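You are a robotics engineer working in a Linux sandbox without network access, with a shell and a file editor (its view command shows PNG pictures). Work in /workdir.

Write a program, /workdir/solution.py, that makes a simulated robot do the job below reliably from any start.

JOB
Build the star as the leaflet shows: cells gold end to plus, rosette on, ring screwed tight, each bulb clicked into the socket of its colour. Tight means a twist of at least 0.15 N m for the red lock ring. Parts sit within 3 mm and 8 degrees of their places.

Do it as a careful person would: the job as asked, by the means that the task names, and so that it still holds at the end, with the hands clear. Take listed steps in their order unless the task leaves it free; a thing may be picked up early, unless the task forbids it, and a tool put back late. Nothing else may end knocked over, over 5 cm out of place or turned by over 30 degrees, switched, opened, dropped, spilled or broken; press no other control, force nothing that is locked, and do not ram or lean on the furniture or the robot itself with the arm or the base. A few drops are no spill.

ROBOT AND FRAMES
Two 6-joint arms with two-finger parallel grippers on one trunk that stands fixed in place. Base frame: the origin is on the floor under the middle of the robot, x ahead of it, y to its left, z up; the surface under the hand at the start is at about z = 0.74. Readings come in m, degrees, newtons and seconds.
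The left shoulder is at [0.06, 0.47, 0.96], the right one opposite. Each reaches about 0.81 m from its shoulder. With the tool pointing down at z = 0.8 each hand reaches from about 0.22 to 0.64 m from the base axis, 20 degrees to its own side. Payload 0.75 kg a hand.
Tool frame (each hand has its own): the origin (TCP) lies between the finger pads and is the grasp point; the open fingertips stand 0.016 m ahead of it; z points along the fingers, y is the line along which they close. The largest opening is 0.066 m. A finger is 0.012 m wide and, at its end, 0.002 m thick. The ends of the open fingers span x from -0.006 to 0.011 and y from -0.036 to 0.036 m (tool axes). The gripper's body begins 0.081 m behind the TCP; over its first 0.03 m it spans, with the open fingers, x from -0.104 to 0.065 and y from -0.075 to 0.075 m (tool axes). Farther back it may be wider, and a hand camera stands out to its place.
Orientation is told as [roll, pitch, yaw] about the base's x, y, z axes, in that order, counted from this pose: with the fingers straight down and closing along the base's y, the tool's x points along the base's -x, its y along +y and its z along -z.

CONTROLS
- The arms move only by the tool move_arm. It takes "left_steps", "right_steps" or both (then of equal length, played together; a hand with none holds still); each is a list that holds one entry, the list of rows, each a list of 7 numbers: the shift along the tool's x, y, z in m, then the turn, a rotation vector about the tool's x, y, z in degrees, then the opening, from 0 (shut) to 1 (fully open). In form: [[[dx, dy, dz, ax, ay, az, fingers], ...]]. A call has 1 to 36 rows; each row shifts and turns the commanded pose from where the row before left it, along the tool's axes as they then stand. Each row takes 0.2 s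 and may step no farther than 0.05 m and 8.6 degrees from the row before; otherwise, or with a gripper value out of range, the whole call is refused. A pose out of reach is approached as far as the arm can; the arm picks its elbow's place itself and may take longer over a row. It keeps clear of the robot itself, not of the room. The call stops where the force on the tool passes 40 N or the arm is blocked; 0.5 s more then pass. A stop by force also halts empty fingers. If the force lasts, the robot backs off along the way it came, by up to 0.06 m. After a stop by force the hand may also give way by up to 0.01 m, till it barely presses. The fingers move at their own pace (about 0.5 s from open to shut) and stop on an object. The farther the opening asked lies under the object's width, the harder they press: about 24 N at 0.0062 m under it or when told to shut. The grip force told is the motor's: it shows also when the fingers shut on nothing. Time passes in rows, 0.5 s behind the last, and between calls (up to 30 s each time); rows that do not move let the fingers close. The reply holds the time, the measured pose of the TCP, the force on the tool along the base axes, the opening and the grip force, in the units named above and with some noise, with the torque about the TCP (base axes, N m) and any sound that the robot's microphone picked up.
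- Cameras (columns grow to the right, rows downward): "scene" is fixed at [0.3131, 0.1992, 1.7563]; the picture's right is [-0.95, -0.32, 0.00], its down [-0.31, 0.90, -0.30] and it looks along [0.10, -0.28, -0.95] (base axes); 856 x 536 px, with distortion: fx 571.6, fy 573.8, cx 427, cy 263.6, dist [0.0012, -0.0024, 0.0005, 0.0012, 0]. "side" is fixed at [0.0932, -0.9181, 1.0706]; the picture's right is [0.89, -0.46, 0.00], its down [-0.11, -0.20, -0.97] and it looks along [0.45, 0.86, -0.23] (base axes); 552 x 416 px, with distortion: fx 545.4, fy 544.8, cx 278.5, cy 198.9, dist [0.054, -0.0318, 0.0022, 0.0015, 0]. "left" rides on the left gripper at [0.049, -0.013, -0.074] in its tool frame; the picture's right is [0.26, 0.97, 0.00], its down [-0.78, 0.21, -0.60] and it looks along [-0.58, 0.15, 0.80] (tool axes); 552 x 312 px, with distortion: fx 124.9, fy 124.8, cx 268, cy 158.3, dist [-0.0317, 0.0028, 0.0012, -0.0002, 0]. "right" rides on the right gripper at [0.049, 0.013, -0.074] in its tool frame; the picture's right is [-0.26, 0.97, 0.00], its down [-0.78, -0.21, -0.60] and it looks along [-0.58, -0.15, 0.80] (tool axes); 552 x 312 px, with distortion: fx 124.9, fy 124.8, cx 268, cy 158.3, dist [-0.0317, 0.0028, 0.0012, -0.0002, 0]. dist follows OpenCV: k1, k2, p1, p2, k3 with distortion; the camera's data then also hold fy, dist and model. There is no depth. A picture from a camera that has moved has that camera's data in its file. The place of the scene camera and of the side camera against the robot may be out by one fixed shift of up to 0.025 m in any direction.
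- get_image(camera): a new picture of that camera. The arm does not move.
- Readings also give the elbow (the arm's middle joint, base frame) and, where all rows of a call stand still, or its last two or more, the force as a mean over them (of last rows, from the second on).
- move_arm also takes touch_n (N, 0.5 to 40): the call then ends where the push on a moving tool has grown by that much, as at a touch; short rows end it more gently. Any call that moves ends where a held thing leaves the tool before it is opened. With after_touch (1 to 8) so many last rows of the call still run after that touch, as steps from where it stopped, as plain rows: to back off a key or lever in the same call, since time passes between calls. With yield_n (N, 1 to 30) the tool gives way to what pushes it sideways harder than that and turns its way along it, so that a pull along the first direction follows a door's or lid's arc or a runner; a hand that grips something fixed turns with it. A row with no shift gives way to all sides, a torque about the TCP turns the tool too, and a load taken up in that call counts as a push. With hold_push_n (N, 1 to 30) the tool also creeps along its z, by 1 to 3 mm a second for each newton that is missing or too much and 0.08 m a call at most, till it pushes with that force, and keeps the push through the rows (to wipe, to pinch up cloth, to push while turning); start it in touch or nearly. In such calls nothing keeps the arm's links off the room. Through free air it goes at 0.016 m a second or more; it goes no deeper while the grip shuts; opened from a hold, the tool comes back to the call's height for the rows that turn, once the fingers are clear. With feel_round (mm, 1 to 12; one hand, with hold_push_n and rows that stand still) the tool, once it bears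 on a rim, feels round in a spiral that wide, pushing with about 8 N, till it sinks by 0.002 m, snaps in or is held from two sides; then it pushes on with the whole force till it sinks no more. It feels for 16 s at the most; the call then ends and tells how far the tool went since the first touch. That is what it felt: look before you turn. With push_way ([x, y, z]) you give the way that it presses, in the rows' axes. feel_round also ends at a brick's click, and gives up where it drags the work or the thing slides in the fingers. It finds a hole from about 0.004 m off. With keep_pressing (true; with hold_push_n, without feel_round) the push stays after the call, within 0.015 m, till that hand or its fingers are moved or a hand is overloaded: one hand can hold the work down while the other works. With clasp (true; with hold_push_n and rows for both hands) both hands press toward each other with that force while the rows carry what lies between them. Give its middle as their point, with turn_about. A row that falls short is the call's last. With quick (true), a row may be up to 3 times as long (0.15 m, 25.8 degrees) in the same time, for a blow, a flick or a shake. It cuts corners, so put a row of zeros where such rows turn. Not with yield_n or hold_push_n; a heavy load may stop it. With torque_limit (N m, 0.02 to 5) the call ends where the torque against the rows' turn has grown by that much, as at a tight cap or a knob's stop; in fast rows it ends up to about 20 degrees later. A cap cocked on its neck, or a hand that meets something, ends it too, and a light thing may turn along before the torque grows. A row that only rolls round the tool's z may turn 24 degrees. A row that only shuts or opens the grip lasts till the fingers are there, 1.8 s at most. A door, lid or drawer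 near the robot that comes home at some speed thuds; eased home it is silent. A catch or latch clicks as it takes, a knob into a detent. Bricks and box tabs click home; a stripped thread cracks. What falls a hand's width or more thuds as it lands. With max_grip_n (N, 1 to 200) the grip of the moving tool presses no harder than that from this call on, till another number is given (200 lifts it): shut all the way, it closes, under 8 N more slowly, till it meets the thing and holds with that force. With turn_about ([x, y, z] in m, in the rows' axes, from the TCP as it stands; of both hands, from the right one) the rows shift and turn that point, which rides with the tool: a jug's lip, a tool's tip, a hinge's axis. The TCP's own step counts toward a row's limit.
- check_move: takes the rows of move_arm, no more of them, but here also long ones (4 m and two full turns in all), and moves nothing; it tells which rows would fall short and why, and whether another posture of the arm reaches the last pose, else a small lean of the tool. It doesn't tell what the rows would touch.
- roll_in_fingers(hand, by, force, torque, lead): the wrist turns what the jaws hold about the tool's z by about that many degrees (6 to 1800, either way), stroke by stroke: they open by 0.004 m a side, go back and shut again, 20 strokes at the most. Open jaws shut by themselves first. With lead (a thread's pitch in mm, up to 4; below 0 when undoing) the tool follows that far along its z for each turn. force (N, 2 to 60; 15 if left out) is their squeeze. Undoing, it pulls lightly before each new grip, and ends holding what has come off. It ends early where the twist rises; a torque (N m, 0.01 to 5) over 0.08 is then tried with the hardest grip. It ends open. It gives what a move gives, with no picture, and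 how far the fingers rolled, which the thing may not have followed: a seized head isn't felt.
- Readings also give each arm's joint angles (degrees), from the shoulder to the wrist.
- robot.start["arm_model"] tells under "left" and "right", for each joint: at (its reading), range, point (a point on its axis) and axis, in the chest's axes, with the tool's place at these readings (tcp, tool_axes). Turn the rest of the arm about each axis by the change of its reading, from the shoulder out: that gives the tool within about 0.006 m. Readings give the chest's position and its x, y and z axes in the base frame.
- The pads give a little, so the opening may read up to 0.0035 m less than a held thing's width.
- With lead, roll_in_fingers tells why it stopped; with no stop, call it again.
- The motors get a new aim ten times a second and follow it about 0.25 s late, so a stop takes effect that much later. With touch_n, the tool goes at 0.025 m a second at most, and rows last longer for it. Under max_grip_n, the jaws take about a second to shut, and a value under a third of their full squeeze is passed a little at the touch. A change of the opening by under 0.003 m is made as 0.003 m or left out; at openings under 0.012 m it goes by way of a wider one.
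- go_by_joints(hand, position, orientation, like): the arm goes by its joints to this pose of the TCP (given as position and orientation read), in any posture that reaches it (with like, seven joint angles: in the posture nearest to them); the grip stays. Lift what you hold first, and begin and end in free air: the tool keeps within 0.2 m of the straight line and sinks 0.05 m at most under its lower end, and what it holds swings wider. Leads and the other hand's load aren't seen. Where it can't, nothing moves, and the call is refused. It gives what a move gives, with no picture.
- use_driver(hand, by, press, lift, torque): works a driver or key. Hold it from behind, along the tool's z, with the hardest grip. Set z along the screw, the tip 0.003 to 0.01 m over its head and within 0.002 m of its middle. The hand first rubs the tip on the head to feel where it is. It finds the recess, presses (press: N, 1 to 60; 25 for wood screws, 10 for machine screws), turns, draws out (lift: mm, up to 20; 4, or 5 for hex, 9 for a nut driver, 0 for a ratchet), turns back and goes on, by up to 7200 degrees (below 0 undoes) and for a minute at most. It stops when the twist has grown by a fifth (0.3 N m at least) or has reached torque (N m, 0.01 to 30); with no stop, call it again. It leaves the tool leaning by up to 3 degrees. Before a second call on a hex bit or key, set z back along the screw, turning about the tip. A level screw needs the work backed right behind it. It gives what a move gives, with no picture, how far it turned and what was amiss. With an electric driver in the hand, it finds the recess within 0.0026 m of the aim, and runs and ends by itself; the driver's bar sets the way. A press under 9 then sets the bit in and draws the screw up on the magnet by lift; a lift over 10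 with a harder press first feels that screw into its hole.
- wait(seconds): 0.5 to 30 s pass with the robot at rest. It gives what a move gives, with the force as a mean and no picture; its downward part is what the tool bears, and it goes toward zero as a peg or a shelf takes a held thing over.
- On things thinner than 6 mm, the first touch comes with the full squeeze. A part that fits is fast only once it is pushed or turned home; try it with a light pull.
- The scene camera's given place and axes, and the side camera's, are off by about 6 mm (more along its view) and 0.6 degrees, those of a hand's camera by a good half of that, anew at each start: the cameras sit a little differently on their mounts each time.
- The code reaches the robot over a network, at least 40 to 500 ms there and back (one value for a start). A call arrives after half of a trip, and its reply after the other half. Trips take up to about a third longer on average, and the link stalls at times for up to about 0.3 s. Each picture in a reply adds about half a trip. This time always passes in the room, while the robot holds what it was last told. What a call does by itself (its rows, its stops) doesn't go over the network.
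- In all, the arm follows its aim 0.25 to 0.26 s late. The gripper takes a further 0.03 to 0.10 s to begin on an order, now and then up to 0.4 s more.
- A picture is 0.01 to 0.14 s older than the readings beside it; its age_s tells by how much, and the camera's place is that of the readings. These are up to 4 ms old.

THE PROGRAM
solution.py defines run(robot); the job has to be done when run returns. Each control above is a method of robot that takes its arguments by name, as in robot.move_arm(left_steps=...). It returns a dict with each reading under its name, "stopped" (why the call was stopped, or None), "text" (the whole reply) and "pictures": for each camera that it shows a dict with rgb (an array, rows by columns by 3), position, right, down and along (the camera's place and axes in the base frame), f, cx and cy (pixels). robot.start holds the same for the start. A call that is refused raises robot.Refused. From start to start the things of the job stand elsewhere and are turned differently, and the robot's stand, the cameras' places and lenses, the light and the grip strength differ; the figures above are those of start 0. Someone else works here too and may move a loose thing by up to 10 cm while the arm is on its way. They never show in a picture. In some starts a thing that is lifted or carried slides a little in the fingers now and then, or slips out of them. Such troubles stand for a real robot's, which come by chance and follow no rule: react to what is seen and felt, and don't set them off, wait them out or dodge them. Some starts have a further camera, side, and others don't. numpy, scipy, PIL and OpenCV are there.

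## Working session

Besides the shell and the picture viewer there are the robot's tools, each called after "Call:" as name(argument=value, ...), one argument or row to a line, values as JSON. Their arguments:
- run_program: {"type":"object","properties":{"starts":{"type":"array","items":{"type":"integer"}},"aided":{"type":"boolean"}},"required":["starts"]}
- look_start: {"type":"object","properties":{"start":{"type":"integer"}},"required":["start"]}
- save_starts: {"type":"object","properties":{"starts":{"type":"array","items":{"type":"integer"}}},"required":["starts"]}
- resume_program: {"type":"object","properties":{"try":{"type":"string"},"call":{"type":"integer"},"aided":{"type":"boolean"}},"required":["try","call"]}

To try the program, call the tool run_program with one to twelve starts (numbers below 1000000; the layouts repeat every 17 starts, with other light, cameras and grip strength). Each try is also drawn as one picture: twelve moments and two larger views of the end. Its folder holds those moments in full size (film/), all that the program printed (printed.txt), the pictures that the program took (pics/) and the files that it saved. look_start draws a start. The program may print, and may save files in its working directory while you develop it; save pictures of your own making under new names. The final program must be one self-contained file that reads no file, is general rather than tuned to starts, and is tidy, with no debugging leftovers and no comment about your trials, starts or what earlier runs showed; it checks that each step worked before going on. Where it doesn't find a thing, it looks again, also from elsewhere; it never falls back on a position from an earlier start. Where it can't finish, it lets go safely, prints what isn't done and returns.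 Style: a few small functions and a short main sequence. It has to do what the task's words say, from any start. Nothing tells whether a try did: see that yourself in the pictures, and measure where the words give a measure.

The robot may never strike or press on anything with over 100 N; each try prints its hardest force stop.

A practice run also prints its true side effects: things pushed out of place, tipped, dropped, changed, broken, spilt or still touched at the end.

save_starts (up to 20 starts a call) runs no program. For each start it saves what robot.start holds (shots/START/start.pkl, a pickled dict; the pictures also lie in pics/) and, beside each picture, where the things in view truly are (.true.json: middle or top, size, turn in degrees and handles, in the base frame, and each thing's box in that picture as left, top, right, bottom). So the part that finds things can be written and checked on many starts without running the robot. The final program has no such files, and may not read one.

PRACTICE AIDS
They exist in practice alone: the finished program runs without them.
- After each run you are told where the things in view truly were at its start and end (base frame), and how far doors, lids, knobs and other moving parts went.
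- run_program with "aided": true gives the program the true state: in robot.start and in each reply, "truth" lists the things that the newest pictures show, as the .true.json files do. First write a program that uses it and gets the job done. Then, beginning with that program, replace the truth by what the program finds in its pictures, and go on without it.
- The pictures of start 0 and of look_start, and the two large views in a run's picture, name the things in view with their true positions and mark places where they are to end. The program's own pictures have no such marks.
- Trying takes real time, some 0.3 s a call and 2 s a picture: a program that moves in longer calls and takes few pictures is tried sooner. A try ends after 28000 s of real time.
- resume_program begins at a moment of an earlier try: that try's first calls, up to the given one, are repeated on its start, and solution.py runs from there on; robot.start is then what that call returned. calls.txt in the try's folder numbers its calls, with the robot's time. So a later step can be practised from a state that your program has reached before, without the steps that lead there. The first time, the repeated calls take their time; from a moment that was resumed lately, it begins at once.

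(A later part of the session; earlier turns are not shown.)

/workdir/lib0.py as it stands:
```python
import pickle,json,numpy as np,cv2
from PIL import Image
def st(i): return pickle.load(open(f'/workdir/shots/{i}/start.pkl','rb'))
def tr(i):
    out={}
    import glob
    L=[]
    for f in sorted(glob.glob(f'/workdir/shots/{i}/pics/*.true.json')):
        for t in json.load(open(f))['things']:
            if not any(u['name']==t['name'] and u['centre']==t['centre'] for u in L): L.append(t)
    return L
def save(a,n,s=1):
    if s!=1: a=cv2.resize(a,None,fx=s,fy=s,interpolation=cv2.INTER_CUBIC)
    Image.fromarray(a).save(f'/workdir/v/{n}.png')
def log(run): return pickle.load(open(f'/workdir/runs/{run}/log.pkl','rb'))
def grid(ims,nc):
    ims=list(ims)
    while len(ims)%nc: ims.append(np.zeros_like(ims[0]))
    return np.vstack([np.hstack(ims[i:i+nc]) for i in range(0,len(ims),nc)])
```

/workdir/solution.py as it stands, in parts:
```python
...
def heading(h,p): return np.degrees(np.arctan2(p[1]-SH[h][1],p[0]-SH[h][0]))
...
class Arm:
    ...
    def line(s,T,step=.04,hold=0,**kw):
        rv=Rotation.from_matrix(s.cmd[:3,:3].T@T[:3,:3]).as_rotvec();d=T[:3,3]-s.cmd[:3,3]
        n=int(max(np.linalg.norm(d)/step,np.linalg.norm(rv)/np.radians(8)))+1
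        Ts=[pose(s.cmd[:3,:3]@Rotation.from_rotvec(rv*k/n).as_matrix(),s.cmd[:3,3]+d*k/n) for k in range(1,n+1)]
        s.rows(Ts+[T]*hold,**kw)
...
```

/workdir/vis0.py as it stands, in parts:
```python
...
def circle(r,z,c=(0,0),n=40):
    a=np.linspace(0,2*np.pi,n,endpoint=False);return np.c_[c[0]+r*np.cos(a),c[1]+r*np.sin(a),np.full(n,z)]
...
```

View /workdir/v/g.png

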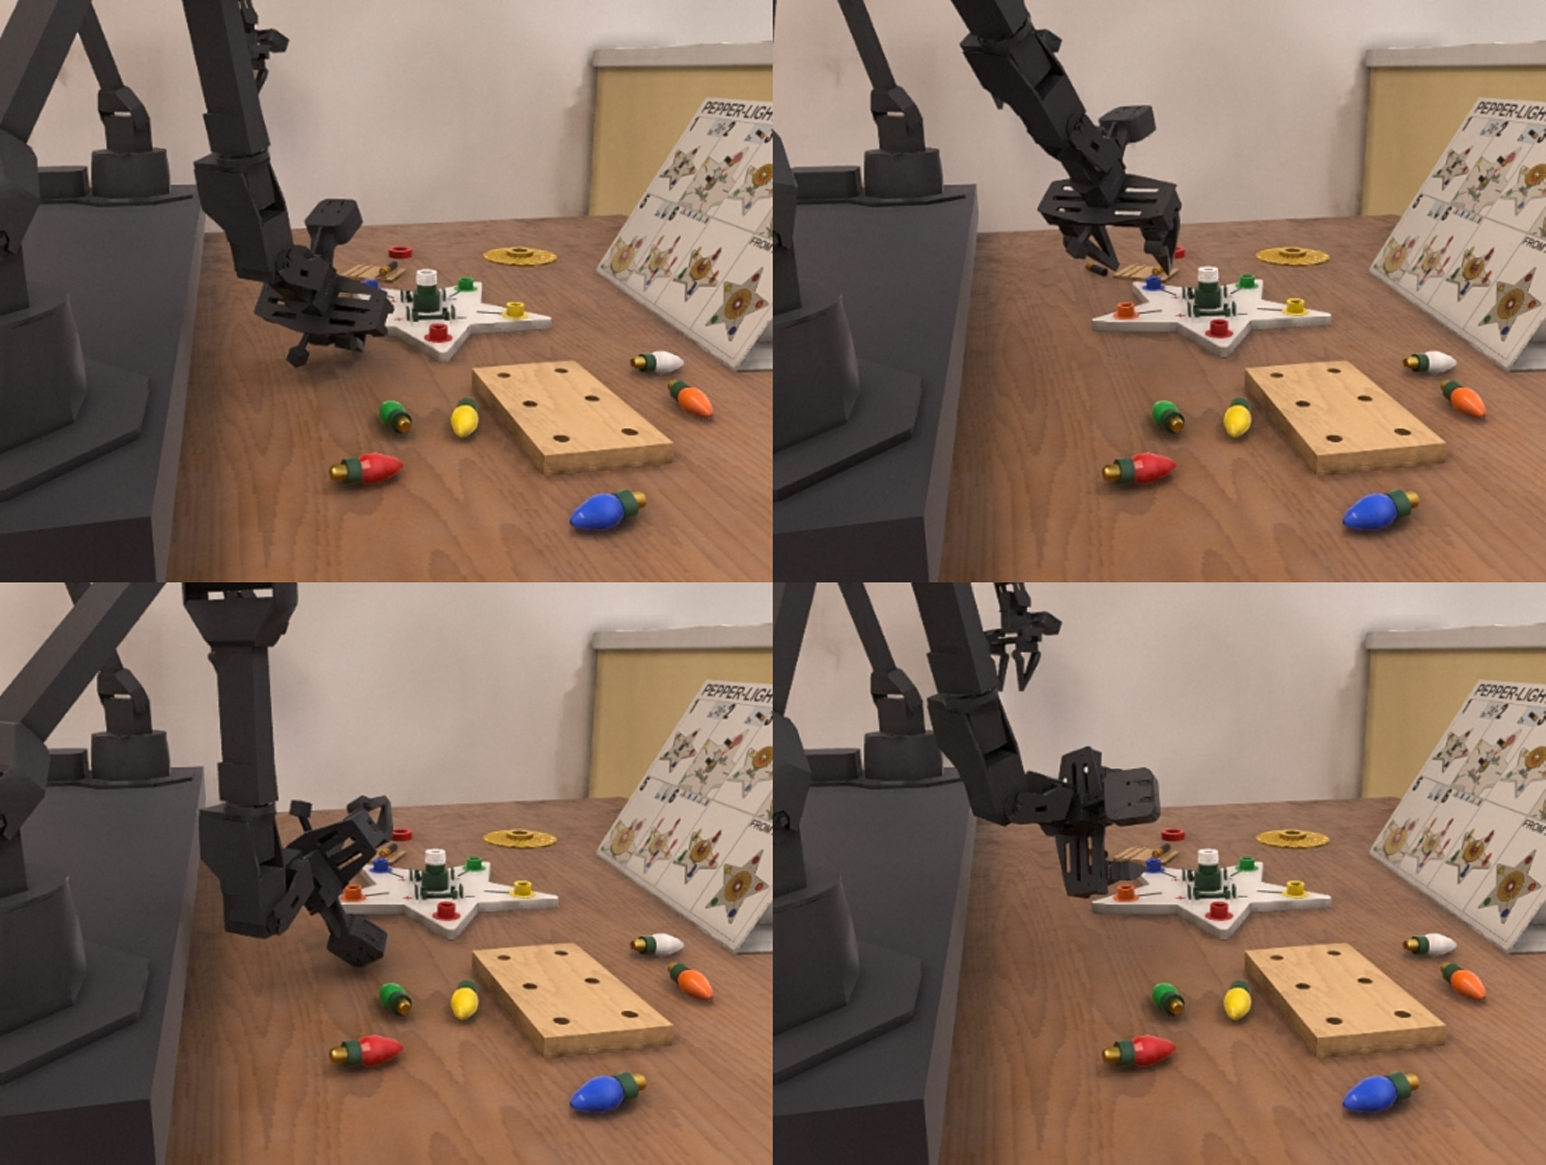

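```bash
cd /workdir; mkdir -p src
cat > src/10_geometry.py <<'E'
"""Build the pepper-light star: cells, rosette, lock ring, white bulb, coloured bulbs.

The arms are first calibrated on pictures of the star frame. Every part is then
measured with a hand camera before it is gripped, in the fingers and in its seat.
Lengths are in metres, angles in degrees, poses are 4 x 4 matrices.
"""
from collections import namedtuple
from itertools import product

import cv2
import numpy as np
from numpy.linalg import inv, norm
from scipy.optimize import least_squares
from scipy.spatial.transform import Rotation

UP = np.array([0.0, 0.0, 1.0])
TABLE = 0.74


class Trouble(Exception):
    """A step did not work out."""


# ---------------------------------------------------------------- geometry

def shift(x=0.0, y=0.0, z=0.0):
    pose = np.eye(4)
    pose[:3, 3] = x, y, z
    return pose


def turn(axis, angle):
    i, j = {"x": (1, 2), "y": (2, 0), "z": (0, 1)}[axis]
    pose = np.eye(4)
    pose[i, i] = pose[j, j] = np.cos(np.radians(angle))
    pose[j, i] = np.sin(np.radians(angle))
    pose[i, j] = -pose[j, i]
    return pose


def from_step(step):
    """The pose of a shift followed by a rotation vector."""
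    pose = shift(*step[:3])
    pose[:3, :3] = cv2.Rodrigues(np.radians(np.asarray(step[3:], float)))[0]
    return pose


def to_step(pose):
    return np.r_[pose[:3, 3], Rotation.from_matrix(pose[:3, :3]).as_rotvec(degrees=True)]


def apply(pose, points):
    return np.asarray(points) @ pose[:3, :3].T + pose[:3, 3]


def wrap(angle):
    return (angle + 180) % 360 - 180


def bearing(vector):
    return np.degrees(np.arctan2(vector[1], vector[0]))


def polar(radius, angle, z=0.0):
    angle = np.radians(angle)
    return np.stack(np.broadcast_arrays(radius * np.cos(angle), radius * np.sin(angle), z), -1)


def angle_between(a, b):
    return np.degrees(np.arccos(np.clip(a @ b / norm(a) / norm(b), -1, 1)))


def gap(a, b):
    """The level distance between two poses."""
    return norm(a[:2, 3] - b[:2, 3])


def pointing(point, heading, tilt):
    """The tool at a point, its fingers tilted from straight down toward a heading."""
    return shift(*point) @ turn("z", heading) @ turn("y", 180 - tilt)


# -------------------------------------------------------------- kinematics

SHOULDER = {"left": np.array([0.06, 0.47, 0.96]), "right": np.array([0.06, -0.47, 0.96])}
UPPER_ARM, ELBOW_KINK, FOREARM, HAND = 0.30585, 11.227, 0.3, 0.1997
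JOINT_LOW = np.array([-170, -95, 22, -168, -100, -168])
JOINT_HIGH = np.array([170, 66, 168, 168, 121, 168])


def forward(side, q):
    elbow = shift(*SHOULDER[side]) @ turn("z", q[0]) @ turn("y", q[1] + ELBOW_KINK) @ shift(z=UPPER_ARM)
    wrist = elbow @ turn("y", q[2] - ELBOW_KINK) @ shift(z=FOREARM)
    return wrist @ turn("z", q[3]) @ turn("y", q[4]) @ turn("z", q[5]) @ shift(z=HAND)


def postures(side, pose):
    """The joint angles that give a tool pose, one set for each way the wrist can bend."""
    wrist = pose[:3, 3] - HAND * pose[:3, 2] - SHOULDER[side]
    span = norm(wrist)
    if not 0.05 < span < UPPER_ARM + FOREARM:
        return []
    bend = np.degrees(np.arccos((span**2 - UPPER_ARM**2 - FOREARM**2) / (2 * UPPER_ARM * FOREARM)))
    rise = np.degrees(np.arccos((span**2 + UPPER_ARM**2 - FOREARM**2) / (2 * UPPER_ARM * span)))
    arm = [bearing(wrist), angle_between(wrist, UP) - rise - ELBOW_KINK, bend + ELBOW_KINK]
    rest = (turn("z", arm[0]) @ turn("y", arm[1] + arm[2]))[:3, :3].T @ pose[:3, :3]
    roll, pitch, spin = bearing(rest[:, 2]), angle_between(rest[:, 2], UP), bearing(rest[2] * [-1, 1, 1])
    return [np.r_[arm, roll, pitch, spin], np.r_[arm, wrap(roll + 180), -pitch, wrap(spin + 180)]]


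def jacobian(side, q, point):
    """The shift of a point in the tool's frame, and the tool's turn, for one degree of each joint."""
    here = forward(side, q)
    moved = [forward(side, q + 0.01 * unit) for unit in np.eye(6)]
    return np.array([np.r_[apply(pose, point) - apply(here, point), to_step(pose @ inv(here))[3:]]
                     for pose in moved]).T / 0.01

E
cat > src/20_vision.py <<'E'

# ------------------------------------------------------------------ vision

# Hue from, hue span, saturation from and to, and value from and to, with the star's board as white.
COLOURS = {
    "red": (338, 31, 0.45, 1, 0.25, 9),
    "orange": (10, 24, 0.66, 1, 0.4, 9),
    "yellow": (42, 26, 0.5, 1, 0.35, 9),
    "green": (105, 60, 0.45, 1, 0.3, 9),
    "blue": (205, 45, 0.4, 1, 0.2, 9),
    "white": (0, 360, 0, 0.17, 0.66, 9),
    "gold": (30, 28, 0.52, 1, 0.3, 9),
    "dark green": (70, 120, 0.15, 1, 0, 0.5),
    "black": (0, 360, 0, 0.36, 0, 0.36),
    "dark": (0, 360, 0, 1, 0, 0.5),
    "table": (8, 24, 0.2, 0.62, 0.2, 0.85),
    "ground": (0, 70, 0.05, 0.7, 0.22, 0.85),
    "any": (0, 360, 0, 1, 0.02, 9),
}
Edge = namedtuple("Edge", "inside outside points tangents")
Fit = namedtuple("Fit", "pose weights count share")


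def within(hsv, bounds):
    start, span, pale, vivid, dim, bright = np.moveaxis(np.asarray(bounds, np.float32), -1, 0)
    return (((hsv[..., 0] - start) % 360 <= span) & (hsv[..., 1] >= pale) & (hsv[..., 1] <= vivid)
            & (hsv[..., 2] >= dim) & (hsv[..., 2] <= bright))


class View:
    """A picture, its colours balanced, with the camera's pose in the base frame."""

    def __init__(self, picture, pose, white):
        self.picture, self.pose = picture, pose
        self.rgb = (picture["rgb"] / white).astype(np.float32)

    def project(self, points):
        """The pixels of points; far off the picture for those that it does not show."""
        lens, local = self.picture, apply(inv(self.pose), points)
        depth = np.maximum(local[..., 2], 1e-3)
        x, y = local[..., 0] / depth, local[..., 1] / depth
        k1, k2, p1, p2, k3 = lens["dist"]
        r = np.minimum(x * x + y * y, 1.6 * (lens["cx"]**2 + lens["cy"]**2) / lens["f"]**2)
        gain = 1 + r * (k1 + r * (k2 + r * k3))
        u = x * gain + 2 * p1 * x * y + p2 * (r + 2 * x * x)
        v = y * gain + 2 * p2 * x * y + p1 * (r + 2 * y * y)
        pixels = np.stack([lens["f"] * u + lens["cx"], lens["fy"] * v + lens["cy"]], -1)
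        return np.where(local[..., 2:] > 0.01, pixels, -1e4)

    def sample(self, pixels):
        pixels = np.clip(pixels, -1e4, 1e4).astype(np.float32)
        return cv2.remap(self.rgb, pixels[..., 0], pixels[..., 1], cv2.INTER_LINEAR)

    def colours(self, points):
        """Hue, saturation and value at a two-dimensional array of points."""
        return cv2.cvtColor(self.sample(self.project(points)), cv2.COLOR_RGB2HSV)


def camera_pose(picture):
    pose = shift(*picture["position"])
    pose[:3, :3] = Rotation.from_matrix(np.c_[picture["right"], picture["down"], picture["along"]]).as_matrix()
    return pose


def find_edges(view, shape, pose, reach):
    """Search across a shape's outline for the changes of colour that it should show.

    Gives the outline's points, their normals in the picture, the pixels found and which were found.
    """
    edges = shape(apply(inv(pose), view.pose[:3, 3]))
    points, tangents = (np.concatenate([edge[k] for edge in edges]) for k in (2, 3))
    inside, outside = (np.concatenate([[COLOURS[edge[k]]] * len(edge.points) for edge in edges])[:, None]
                       for k in (0, 1))
    pixels = view.project(apply(pose, points))
    along = view.project(apply(pose, points + 1e-5 * tangents / norm(tangents, axis=1)[:, None])) - pixels
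    normals = along[:, ::-1] * [-1, 1] / (norm(along, axis=1)[:, None] + 1e-12)
    steps = np.arange(-reach - 2, reach + 2.1, 0.5)
    rgb = view.sample(pixels[:, None] + steps[:, None] * normals[:, None])
    hsv = cv2.cvtColor(rgb, cv2.COLOR_RGB2HSV)
    slope = np.pad(norm(rgb[:, 2:] - rgb[:, :-2], axis=2), ((0, 0), (1, 1)))
    own, other, middle = within(hsv, inside), within(hsv, outside), slope[:, 4:-4]
    fitting = (own[:, :-8] | own[:, 1:-7]) & other[:, 8:] & ~own[:, 8:]
    peak = (middle >= slope[:, 3:-5]) & (middle >= slope[:, 5:-3]) & (middle > 0.045)
    score = fitting * peak * np.sqrt(middle) * np.exp(-(steps[4:-4] / reach)**2)
    near = score.argmax(1)[:, None] + np.arange(2, 7)
    weight = np.take_along_axis(slope, near, 1)
    weight = weight - 0.5 * weight.min(1, keepdims=True) + 1e-9
    offset = (weight * steps[near]).sum(1) / weight.sum(1)
    return points, normals, pixels + offset[:, None] * normals, score.max(1) > 0


def fit(views, shape, guess, spread, reaches=(8, 5, 3, 2)):
    """Move a shape onto its edges in the views; spread tells how far the guess may be off along its axes."""
    pose, probes = guess, np.diag([1e-5] * 3 + [1e-2] * 3)
    for reach in reaches:
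        found = [find_edges(view, shape, pose, reach) for view in views]

        def misses(trial):
            return np.concatenate([((view.project(apply(trial, points[hit])) - pixels[hit]) * normals[hit]).sum(1)
                                   for view, (points, normals, pixels, hit) in zip(views, found)])

        for _ in range(4):
            miss = misses(pose)
            slopes = np.array([(misses(pose @ from_step(probe)) - miss) / probe.sum() for probe in probes]).T
            trust = 1 / (1 + (4 * miss / reach)**2) / (0.4 * reach)**2
            weights = slopes.T @ (slopes * trust[:, None])
            hold = 1 / np.square(spread)
            pull = slopes.T @ (trust * miss) + hold * to_step(inv(guess) @ pose)
            pose = pose @ from_step(-np.linalg.solve(weights + np.diag(hold), pull))
    count = int((np.abs(misses(pose)) < 0.9).sum())
    return Fit(pose, weights, count, count / sum(len(entry[0]) for entry in found))


def rim(inside, outside, radius, z, centre=(0, 0, 0), count=24):
    """A circle about the z axis seen from above; a negative radius makes it the edge of a hole."""
    angles = np.arange(count) * 360 / count
    return Edge(inside, outside, polar(radius, angles, z) + centre, polar(1, angles + 90))


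def flanks(inside, outside, profile, eye, count=8, centre=(0, 0, 0)):
    """The two sides that an eye sees of a body of revolution, given as pairs of height and radius."""
    heights, radii = np.transpose(profile)
    ends = np.linspace(heights[0], heights[-1], count + 1)
    z, eye = np.tile((ends[1:] + ends[:-1]) / 2, 2), eye - centre
    radius = np.interp(z, heights, radii)
    slope = np.tile(np.diff(np.interp(ends, heights, radii)) / np.diff(ends), 2)
    swing = np.degrees(np.arccos(np.clip((radius + slope * (eye[2] - z)) / (norm(eye[:2]) + 1e-9), -1, 1)))
    angles = bearing(eye) + swing * np.repeat([1, -1], count)
    points = polar(radius, angles, z)
    return Edge(inside, outside, points + centre, np.cross(polar(1, angles, -slope), points - eye))

E
cat > src/30_shapes.py <<'E'

# ------------------------------------------------------------------ shapes

BOARD, SOCKET_TOP, SHOULDER_TOP, POST_TOP = 0.012, 0.026, 0.0474, 0.0614
SOCKET_ANGLE = {"orange": 18, "red": 90, "yellow": 162, "green": 234, "blue": 306}
SOCKETS = {colour: polar(0.113, angle) for colour, angle in SOCKET_ANGLE.items()}
STAR_CORNERS = polar(np.tile([0.1665, 0.0787], 5), 18 + 36 * np.arange(10), BOARD)


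def star_shape(eye):
    """The frame has its origin on the table under the post, and its plus marks toward x."""
    edges = []
    for k, (a, b) in enumerate(zip(STAR_CORNERS, np.roll(STAR_CORNERS, -1, 0))):
        parts = np.linspace(0.05, 0.8, 12) if k % 2 else np.linspace(0.2, 0.95, 12)
        edges.append(Edge("white", "ground", a + parts[:, None] * (b - a), np.tile(b - a, (12, 1))))
    for colour, centre in SOCKETS.items():
        edges += [rim(colour, "white", 0.01645, BOARD + 0.0011, centre),
                  rim(colour, "dark", -0.0058, SOCKET_TOP, centre, 12)]
    return edges + [flanks("dark green", "white", [(0.016, 0.0168), (0.04, 0.0168)], eye, 5),
                    rim("dark green", "white", 0.0168, BOARD),
                    rim("white", "dark", -0.0059, POST_TOP, count=12)]

E
cat > dev.py <<'E'
import glob,sys
for _f in sorted(glob.glob('/workdir/src/[0-9]*.py')): exec(compile(open(_f).read(),_f,'exec'))
from lib0 import *
np.set_printoptions(linewidth=200,suppress=True,precision=2)
def star_true(things):
    t=[t for t in things if t['name']=='star frame'][0]
    return shift(*t['centre'][:2],TABLE)@turn('z',t['yaw'])@shift(y=-.0151)
def overlay(view,items,s=4,box=None,reach=2):
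    im=cv2.resize(view.picture['rgb'],None,fx=s,fy=s,interpolation=cv2.INTER_CUBIC);allu=[]
    for shape,pose in items:
        P,N,U,hit=find_edges(view,shape,pose,reach);u=view.project(apply(pose,P));allu.append(u[u[:,0]>-1e3])
        for a,b,h in zip(u,U,hit):
            if np.abs(a).max()<3000:
                cv2.circle(im,tuple(np.round((a+.5)*s-.5).astype(int).tolist()),1,(0,255,255) if h else (255,0,255),-1)
                if h: cv2.line(im,tuple(np.round((a+.5)*s-.5).astype(int).tolist()),tuple(np.round((b+.5)*s-.5).astype(int).tolist()),(0,255,255))
    if box is None: return im
    if len(box)==2:
        c=np.concatenate(allu);c=(c.min(0)+c.max(0))/2 if len(c) else np.array([276,156]);H,W=view.rgb.shape[:2]
        x=int(np.clip(c[0]-box[0]/2,0,W-box[0]));y=int(np.clip(c[1]-box[1]/2,0,H-box[1]));box=(x,y,x+box[0],y+box[1])
    return im[box[1]*s:box[3]*s,box[0]*s:box[2]*s]
E
cat > t.py <<'E'
from dev import *
import time
g,D=pickle.load(open('cal0.pkl','rb'))
out=[]
for d in D[::3]:
    p=d['e']['pic'];v=View(p,shift(z=.002)@d['C'],np.array([235.,230,225]))
    t=time.time();f=fit([v],star_shape,from_step([.003,-.002,.001,1,1,1]),[.01]*3+[3]*3);t=time.time()-t
    P=apply(f.pose,polar(np.array([[.09],[.07]]),np.arange(18,378,72.)+np.array([[8],[-15]]),BOARD));c=v.sample(v.project(P)).reshape(-1,3)*[235,230,225]
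    c=c[c.min(1)>120]
    print(d['run'],d['e']['h'],f.count,round(f.share,2),to_step(f.pose)*[1e3,1e3,1e3,1,1,1],round(t,3),np.median(c,0),np.sqrt(np.diag(inv(f.weights+1e-9*np.eye(6))))*[1e3,1e3,1e3,1,1,1])
E
python3 t.py
```

```text
003_start0 right 133 0.38 [ 3.2  -1.01 -4.17  1.94 -5.65  0.67] 0.051 [154.09 156.49 154.98] [0.26 0.26 0.39 0.22 0.24 0.13]
003_start0 right 101 0.29 [-2.18 -0.82 -3.27  0.04 -1.24 -4.41] 0.047 [154.3  157.33 151.55] [1.1  0.46 0.85 0.26 0.34 0.23]
003_start0 right 123 0.36 [ 2.67  0.32 -2.63  0.66 -4.56  0.8 ] 0.039 [161.45 165.02 162.26] [0.33 0.27 0.38 0.19 0.33 0.13]
003_start0 right 85 0.25 [-1.34  0.38  1.31  0.66  1.8  -0.88] 0.038 [165.9  166.42 164.12] [0.34 0.55 0.81 0.56 0.45 0.25]
003_start0 right 107 0.31 [ 4.23 -0.47 -0.41 -0.21 -4.53  1.29] 0.036 [149.49 150.34 148.68] [0.71 0.27 0.62 0.24 0.32 0.16]
003_start0 left 193 0.56 [-0.01 -0.05  0.04  0.02 -0.    0.03] 0.039 [197.72 191.93 183.  ] [0.4  0.54 0.49 0.22 0.2  0.12]
003_start0 left 178 0.51 [-0.4   0.12 -0.3  -0.01  0.02  0.02] 0.04 [204.04 196.94 187.07] [0.73 0.32 0.57 0.25 0.21 0.2 ]
003_start0 left 146 0.42 [-0.15 -0.06 -0.08 -0.    0.01  0.02] 0.04 [227.26 222.89 214.92] [0.38 0.28 0.41 0.31 0.21 0.16]
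003_start0 left 160 0.46 [ 0.23 -0.17 -0.03 -0.05 -0.18  0.02] 0.039 [189.3 183.8 175.2] [0.7  0.48 0.64 0.33 0.23 0.22]
003_start0 left 121 0.35 [-0.06  0.02 -0.13 -0.09 -0.03  0.03] 0.035 [228.02 222.61 212.07] [0.45 0.57 0.49 0.45 0.38 0.16]
003_start3 right 151 0.44 [ 0.04 -0.04 -0.06  0.03 -0.06  0.01] 0.037 [235.36 228.84 217.84] [0.93 0.33 0.86 0.28 0.39 0.14]
003_start3 right 145 0.42 [-0.19 -0.05 -0.16 -0.07  0.06  0.06] 0.038 [237.66 229.56 218.58] [0.49 0.41 0.52 0.23 0.27 0.14]
003_start3 right 219 0.63 [ 0.02 -0.04 -0.12 -0.1   0.04 -0.  ] 0.039 [246.76 238.45 226.78] [0.16 0.18 0.41 0.26 0.32 0.09]
003_start3 right 170 0.49 [-0.    0.03  0.41 -0.14  0.39  0.  ] 0.039 [233.78 224.73 214.1 ] [0.45 0.33 0.67 0.33 0.76 0.15]
003_start3 right 177 0.51 [-0.07  0.09 -0.06 -0.08 -0.06  0.07] 0.039 [237.81 231.28 221.59] [0.25 0.18 0.27 0.18 0.2  0.13]
003_start3 left 151 0.44 [-0.53 -0.09 -0.24  0.09  0.06  0.06] 0.038 [230.58 233.82 241.88] [1.06 0.27 0.84 0.33 0.3  0.22]
003_start3 left 119 0.34 [ 0.01  0.04 -0.09 -0.02  0.05  0.02] 0.037 [245.02 253.98 254.77] [0.34 0.53 0.47 0.22 0.33 0.2 ]
003_start3 left 113 0.33 [-0.02 -0.18  0.36  0.11 -0.05  0.09] 0.037 [233.39 243.94 253.85] [0.44 0.95 0.56 0.23 0.33 0.27]
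003_start3 left 169 0.49 [-0.15  0.01  0.13  0.1   0.16  0.04] 0.039 [247.9  253.99 254.86] [0.38 0.24 0.55 0.38 0.28 0.14]
003_start3 left 177 0.51 [ 0.27  0.12  0.55  0.18 -0.04 -0.07] 0.039 [255.   254.96 254.96] [0.28 0.2  0.48 0.34 0.31 0.13]
003_start5 right 91 0.26 [ 0.03  0.15  0.03  0.14 -0.17  0.17] 0.035 [238.88 230.87 228.66] [1.55 0.64 0.64 0.24 0.49 0.37]
003_start5 right 199 0.58 [ 0.1  -0.13 -0.23  0.01  0.02 -0.02] 0.04 [200.6  196.29 196.79] [0.2  0.25 0.27 0.17 0.17 0.12]
003_start5 right 190 0.55 [ 0.01 -0.06 -0.17  0.04  0.06 -0.01] 0.03 [198.   193.32 194.81] [0.26 0.55 0.42 0.21 0.16 0.13]
003_start5 right 168 0.49 [ 0.17  0.47  0.16  0.3  -0.13  0.2 ] 0.038 [200.08 195.4  196.93] [0.32 1.   0.7  0.29 0.2  0.15]
003_start5 right 151 0.44 [ 0.24 -0.02 -0.03  0.23  0.    0.08] 0.038 [219.46 215.99 218.16] [0.44 1.14 1.05 0.39 0.36 0.19]
003_start5 left 163 0.47 [-0.02 -0.02 -0.06 -0.05  0.1   0.01] 0.039 [249.79 238.44 235.06] [0.64 0.48 0.77 0.32 0.34 0.15]
003_start5 left 196 0.57 [-0.08 -0.13 -0.11 -0.1   0.32 -0.04] 0.04 [227.82 216.3  214.75] [0.23 0.3  0.49 0.28 0.31 0.12]
003_start5 left 217 0.63 [-0.04 -0.03 -0.11 -0.09  0.06 -0.01] 0.036 [236.28 225.35 220.51] [0.16 0.29 0.39 0.24 0.19 0.1 ]
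003_start5 left 252 0.73 [ 0.02 -0.06 -0.03 -0.09  0.05 -0.01] 0.039 [245.46 233.08 227.47] [0.14 0.15 0.36 0.23 0.28 0.08]
```

Call:
save_starts(
  starts=[17,18,19,20,21,22,23,24,25,26,27,28,29,30,31,32,33],
)

```text
shots/17: start.pkl, pics/000_scene.true.json, pics/000_right.true.json, pics/000_left.true.json, pics/000_side.true.json
shots/18: start.pkl, pics/000_scene.true.json, pics/000_right.true.json, pics/000_left.true.json, pics/000_side.true.json
shots/19: start.pkl, pics/000_scene.true.json, pics/000_right.true.json, pics/000_left.true.json, pics/000_side.true.json
shots/20: start.pkl, pics/000_scene.true.json, pics/000_right.true.json, pics/000_left.true.json, pics/000_side.true.json
shots/21: start.pkl, pics/000_scene.true.json, pics/000_right.true.json, pics/000_left.true.json, pics/000_side.true.json
shots/22: start.pkl, pics/000_scene.true.json, pics/000_right.true.json, pics/000_left.true.json, pics/000_side.true.json
shots/23: start.pkl, pics/000_scene.true.json, pics/000_right.true.json, pics/000_left.true.json, pics/000_side.true.json
shots/24: start.pkl, pics/000_scene.true.json, pics/000_right.true.json, pics/000_left.true.json, pics/000_side.true.json
shots/25: start.pkl, pics/000_scene.true.json, pics/000_right.true.json, pics/000_left.true.json, pics/000_side.true.json
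shots/26: start.pkl, pics/000_scene.true.json, pics/000_right.true.json, pics/000_left.true.json, pics/000_side.true.json
shots/27: start.pkl, pics/000_scene.true.json, pics/000_right.true.json, pics/000_left.true.json, pics/000_side.true.json
shots/28: start.pkl, pics/000_scene.true.json, pics/000_right.true.json, pics/000_left.true.json, pics/000_side.true.json
shots/29: start.pkl, pics/000_scene.true.json, pics/000_right.true.json, pics/000_left.true.json, pics/000_side.true.json
shots/30: start.pkl, pics/000_scene.true.json, pics/000_right.true.json, pics/000_left.true.json, pics/000_side.true.json
shots/31: start.pkl, pics/000_scene.true.json, pics/000_right.true.json, pics/000_left.true.json, pics/000_side.true.json
shots/32: start.pkl, pics/000_scene.true.json, pics/000_right.true.json, pics/000_left.true.json, pics/000_side.true.json
shots/33: start.pkl, pics/000_scene.true.json, pics/000_right.true.json, pics/000_left.true.json, pics/000_side.true.json
```

```bash
cd /workdir; cat > t.py <<'E'
from dev import *
def grid_pts(step=.01):
    x,y=np.meshgrid(np.arange(.26,.76,step),np.arange(-.55,.55,step));return np.stack([x,y,np.full_like(x,TABLE)],-1)
def stats(p,pose):
    v=View(p,pose,1.);c=v.sample(v.project(grid_pts(.005))).reshape(-1,3)
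    c=c[c.min(1)>0];h=cv2.cvtColor(c[None],cv2.COLOR_RGB2HSV)[0]
    tab=np.median(c[(h[:,1]>.2)&(h[:,0]<45)&(h[:,2]>50)],0)
    m=c.min(1);w=np.median(c[m>=np.percentile(m,98.5)],0)
    return tab,w
for i in range(0,34,1):
    d=st(i);p=d['pictures']['scene'];t,w=stats(p,camera_pose(p));print(i,t.round(),w.round(),t/w,list(d['pictures']).count('side'),end=' | ' if i%2==0 else '\n')
g,D=pickle.load(open('cal0.pkl','rb'))
for d in D[::4]:
    p=d['e']['pic'];t,w=stats(p,star_true(d['e']['truth'])@shift(z=.002)@d['C']);print(d['run'],d['e']['h'],t.round(),w.round(),t/w)
E
python3 t.py
```

```text
0 [132.  95.  71.] [228. 214. 202.] [0.58 0.44 0.35] 1 | 1 [133.  98.  74.] [219. 211. 203.] [0.61 0.46 0.36] 1
2 [138. 100.  76.] [236. 225. 215.] [0.58 0.45 0.35] 1 | 3 [131.  97.  77.] [219. 214. 214.] [0.6  0.45 0.36] 1
4 [143. 106.  83.] [240. 234. 230.] [0.6  0.46 0.36] 1 | 5 [123.  92.  72.] [200. 197. 195.] [0.61 0.46 0.37] 1
6 [125.  90.  68.] [213. 202. 193.] [0.59 0.44 0.35] 1 | 7 [136.  98.  74.] [232. 220. 211.] [0.58 0.44 0.35] 1
8 [138. 103.  79.] [229. 222. 216.] [0.6  0.46 0.37] 1 | 9 [131.  93.  69.] [209. 196. 185.] [0.63 0.48 0.38] 1
10 [125.  95.  72.] [218. 219. 213.] [0.57 0.43 0.34] 1 | 11 [136. 102.  79.] [232. 228. 223.] [0.59 0.45 0.35] 1
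12 [89. 64. 48.] [156. 149. 144.] [0.57 0.43 0.33] 1 | 13 [113.  86.  68.] [202. 202. 204.] [0.56 0.43 0.33] 1
14 [121.  93.  74.] [205. 207. 208.] [0.59 0.45 0.36] 1 | 15 [139. 106.  83.] [235. 236. 235.] [0.59 0.45 0.35] 1
16 [135. 103.  82.] [225. 229. 233.] [0.6  0.45 0.35] 1 | 17 [133.  99.  78.] [224. 219. 213.] [0.59 0.45 0.37] 1
18 [138. 103.  80.] [229. 223. 219.] [0.6  0.46 0.37] 1 | 19 [138.  95.  70.] [236. 212. 196.] [0.59 0.45 0.35] 1
20 [105.  76.  57.] [184. 176. 170.] [0.57 0.43 0.34] 1 | 21 [125.  95.  75.] [219. 217. 216.] [0.57 0.44 0.35] 1
22 [131. 100.  83.] [211. 210. 217.] [0.62 0.48 0.38] 1 | 23 [139. 101.  76.] [240. 230. 221.] [0.58 0.44 0.34] 1
24 [123.  94.  74.] [211. 213. 214.] [0.58 0.44 0.35] 1 | 25 [131. 105.  83.] [213. 224. 223.] [0.61 0.47 0.37] 1
26 [140. 107.  84.] [225. 225. 224.] [0.62 0.47 0.37] 1 | 27 [126.  93.  72.] [224. 220. 214.] [0.56 0.42 0.33] 1
28 [145. 107.  84.] [244. 236. 231.] [0.6  0.45 0.36] 1 | 29 [134. 101.  77.] [236. 232. 225.] [0.57 0.43 0.34] 1
30 [147. 112.  91.] [251. 249. 250.] [0.59 0.45 0.36] 1 | 31 [144. 103.  77.] [237. 226. 216.] [0.61 0.46 0.36] 1
32 [137. 102.  79.] [228. 223. 217.] [0.6  0.46 0.36] 1 | 33 [133.  97.  74.] [223. 215. 206.] [0.59 0.45 0.36] 1
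003_start0 right [95. 73. 55.] [168. 171. 169.] [0.56 0.43 0.33]
003_start0 right [100.  77.  58.] [175. 177. 173.] [0.57 0.43 0.34]
003_start0 right [108.  84.  64.] [177. 178. 175.] [0.61 0.47 0.37]
003_start0 right [96. 74. 58.] [160. 162. 160.] [0.6  0.46 0.36]
003_start0 left [135. 105.  85.] [214. 207. 197.] [0.63 0.51 0.43]
003_start0 left [133. 102.  79.] [216. 210. 200.] [0.62 0.48 0.4 ]
003_start0 left [119.  89.  69.] [203. 197. 188.] [0.59 0.45 0.37]
003_start0 left [142. 109.  85.] [234. 227. 217.] [0.61 0.48 0.39]
003_start3 right [144. 108.  82.] [236. 229. 220.] [0.61 0.47 0.37]
003_start3 right [151. 111.  84.] [252. 246. 237.] [0.6  0.45 0.35]
003_start3 right [145. 107.  80.] [240. 234. 225.] [0.6  0.46 0.36]
003_start3 right [149. 110.  83.] [247. 240. 231.] [0.6  0.46 0.36]
003_start3 left [164. 134. 114.] [247. 255. 255.] [0.66 0.53 0.45]
003_start3 left [157. 127. 107.] [242. 252. 255.] [0.65 0.5  0.42]
003_start3 left [127. 102.  86.] [207. 212. 218.] [0.61 0.48 0.39]
003_start5 right [144. 107.  86.] [239. 232. 230.] [0.6  0.46 0.37]
003_start5 right [133.  99.  78.] [222. 218. 217.] [0.6  0.45 0.36]
003_start5 right [127.  95.  74.] [214. 211. 213.] [0.59 0.45 0.35]
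003_start5 right [145. 109.  88.] [234. 230. 230.] [0.62 0.47 0.38]
003_start5 left [160. 122.  99.] [253. 243. 239.] [0.63 0.5  0.41]
003_start5 left [149. 109.  86.] [242. 232. 228.] [0.61 0.47 0.38]
003_start5 left [156. 118.  94.] [251. 240. 236.] [0.62 0.49 0.4 ]
```

```bash
cd /workdir; cat > t.py <<'E'
from dev import *
x,y=np.meshgrid(np.arange(1.1,-.1,-.0025),np.arange(1.,-1.,-.0025),indexing='ij');X=np.stack([x,y,np.full_like(x,TABLE)],-1)
ims=[]
for i in(7,10,24,9,13,2):
    p=st(i)['pictures']['scene'];v=View(p,camera_pose(p),1.);im=v.sample(v.project(X)).astype(np.uint8)
    im[40::80,::4]=(0,255,255);im[::4,::80]=(0,255,255);cv2.putText(im,str(i),(5,30),0,1,(255,255,255));ims.append(im)
save(grid(ims,2),'g')
E
python3 t.py
```

```text
(no output)
```

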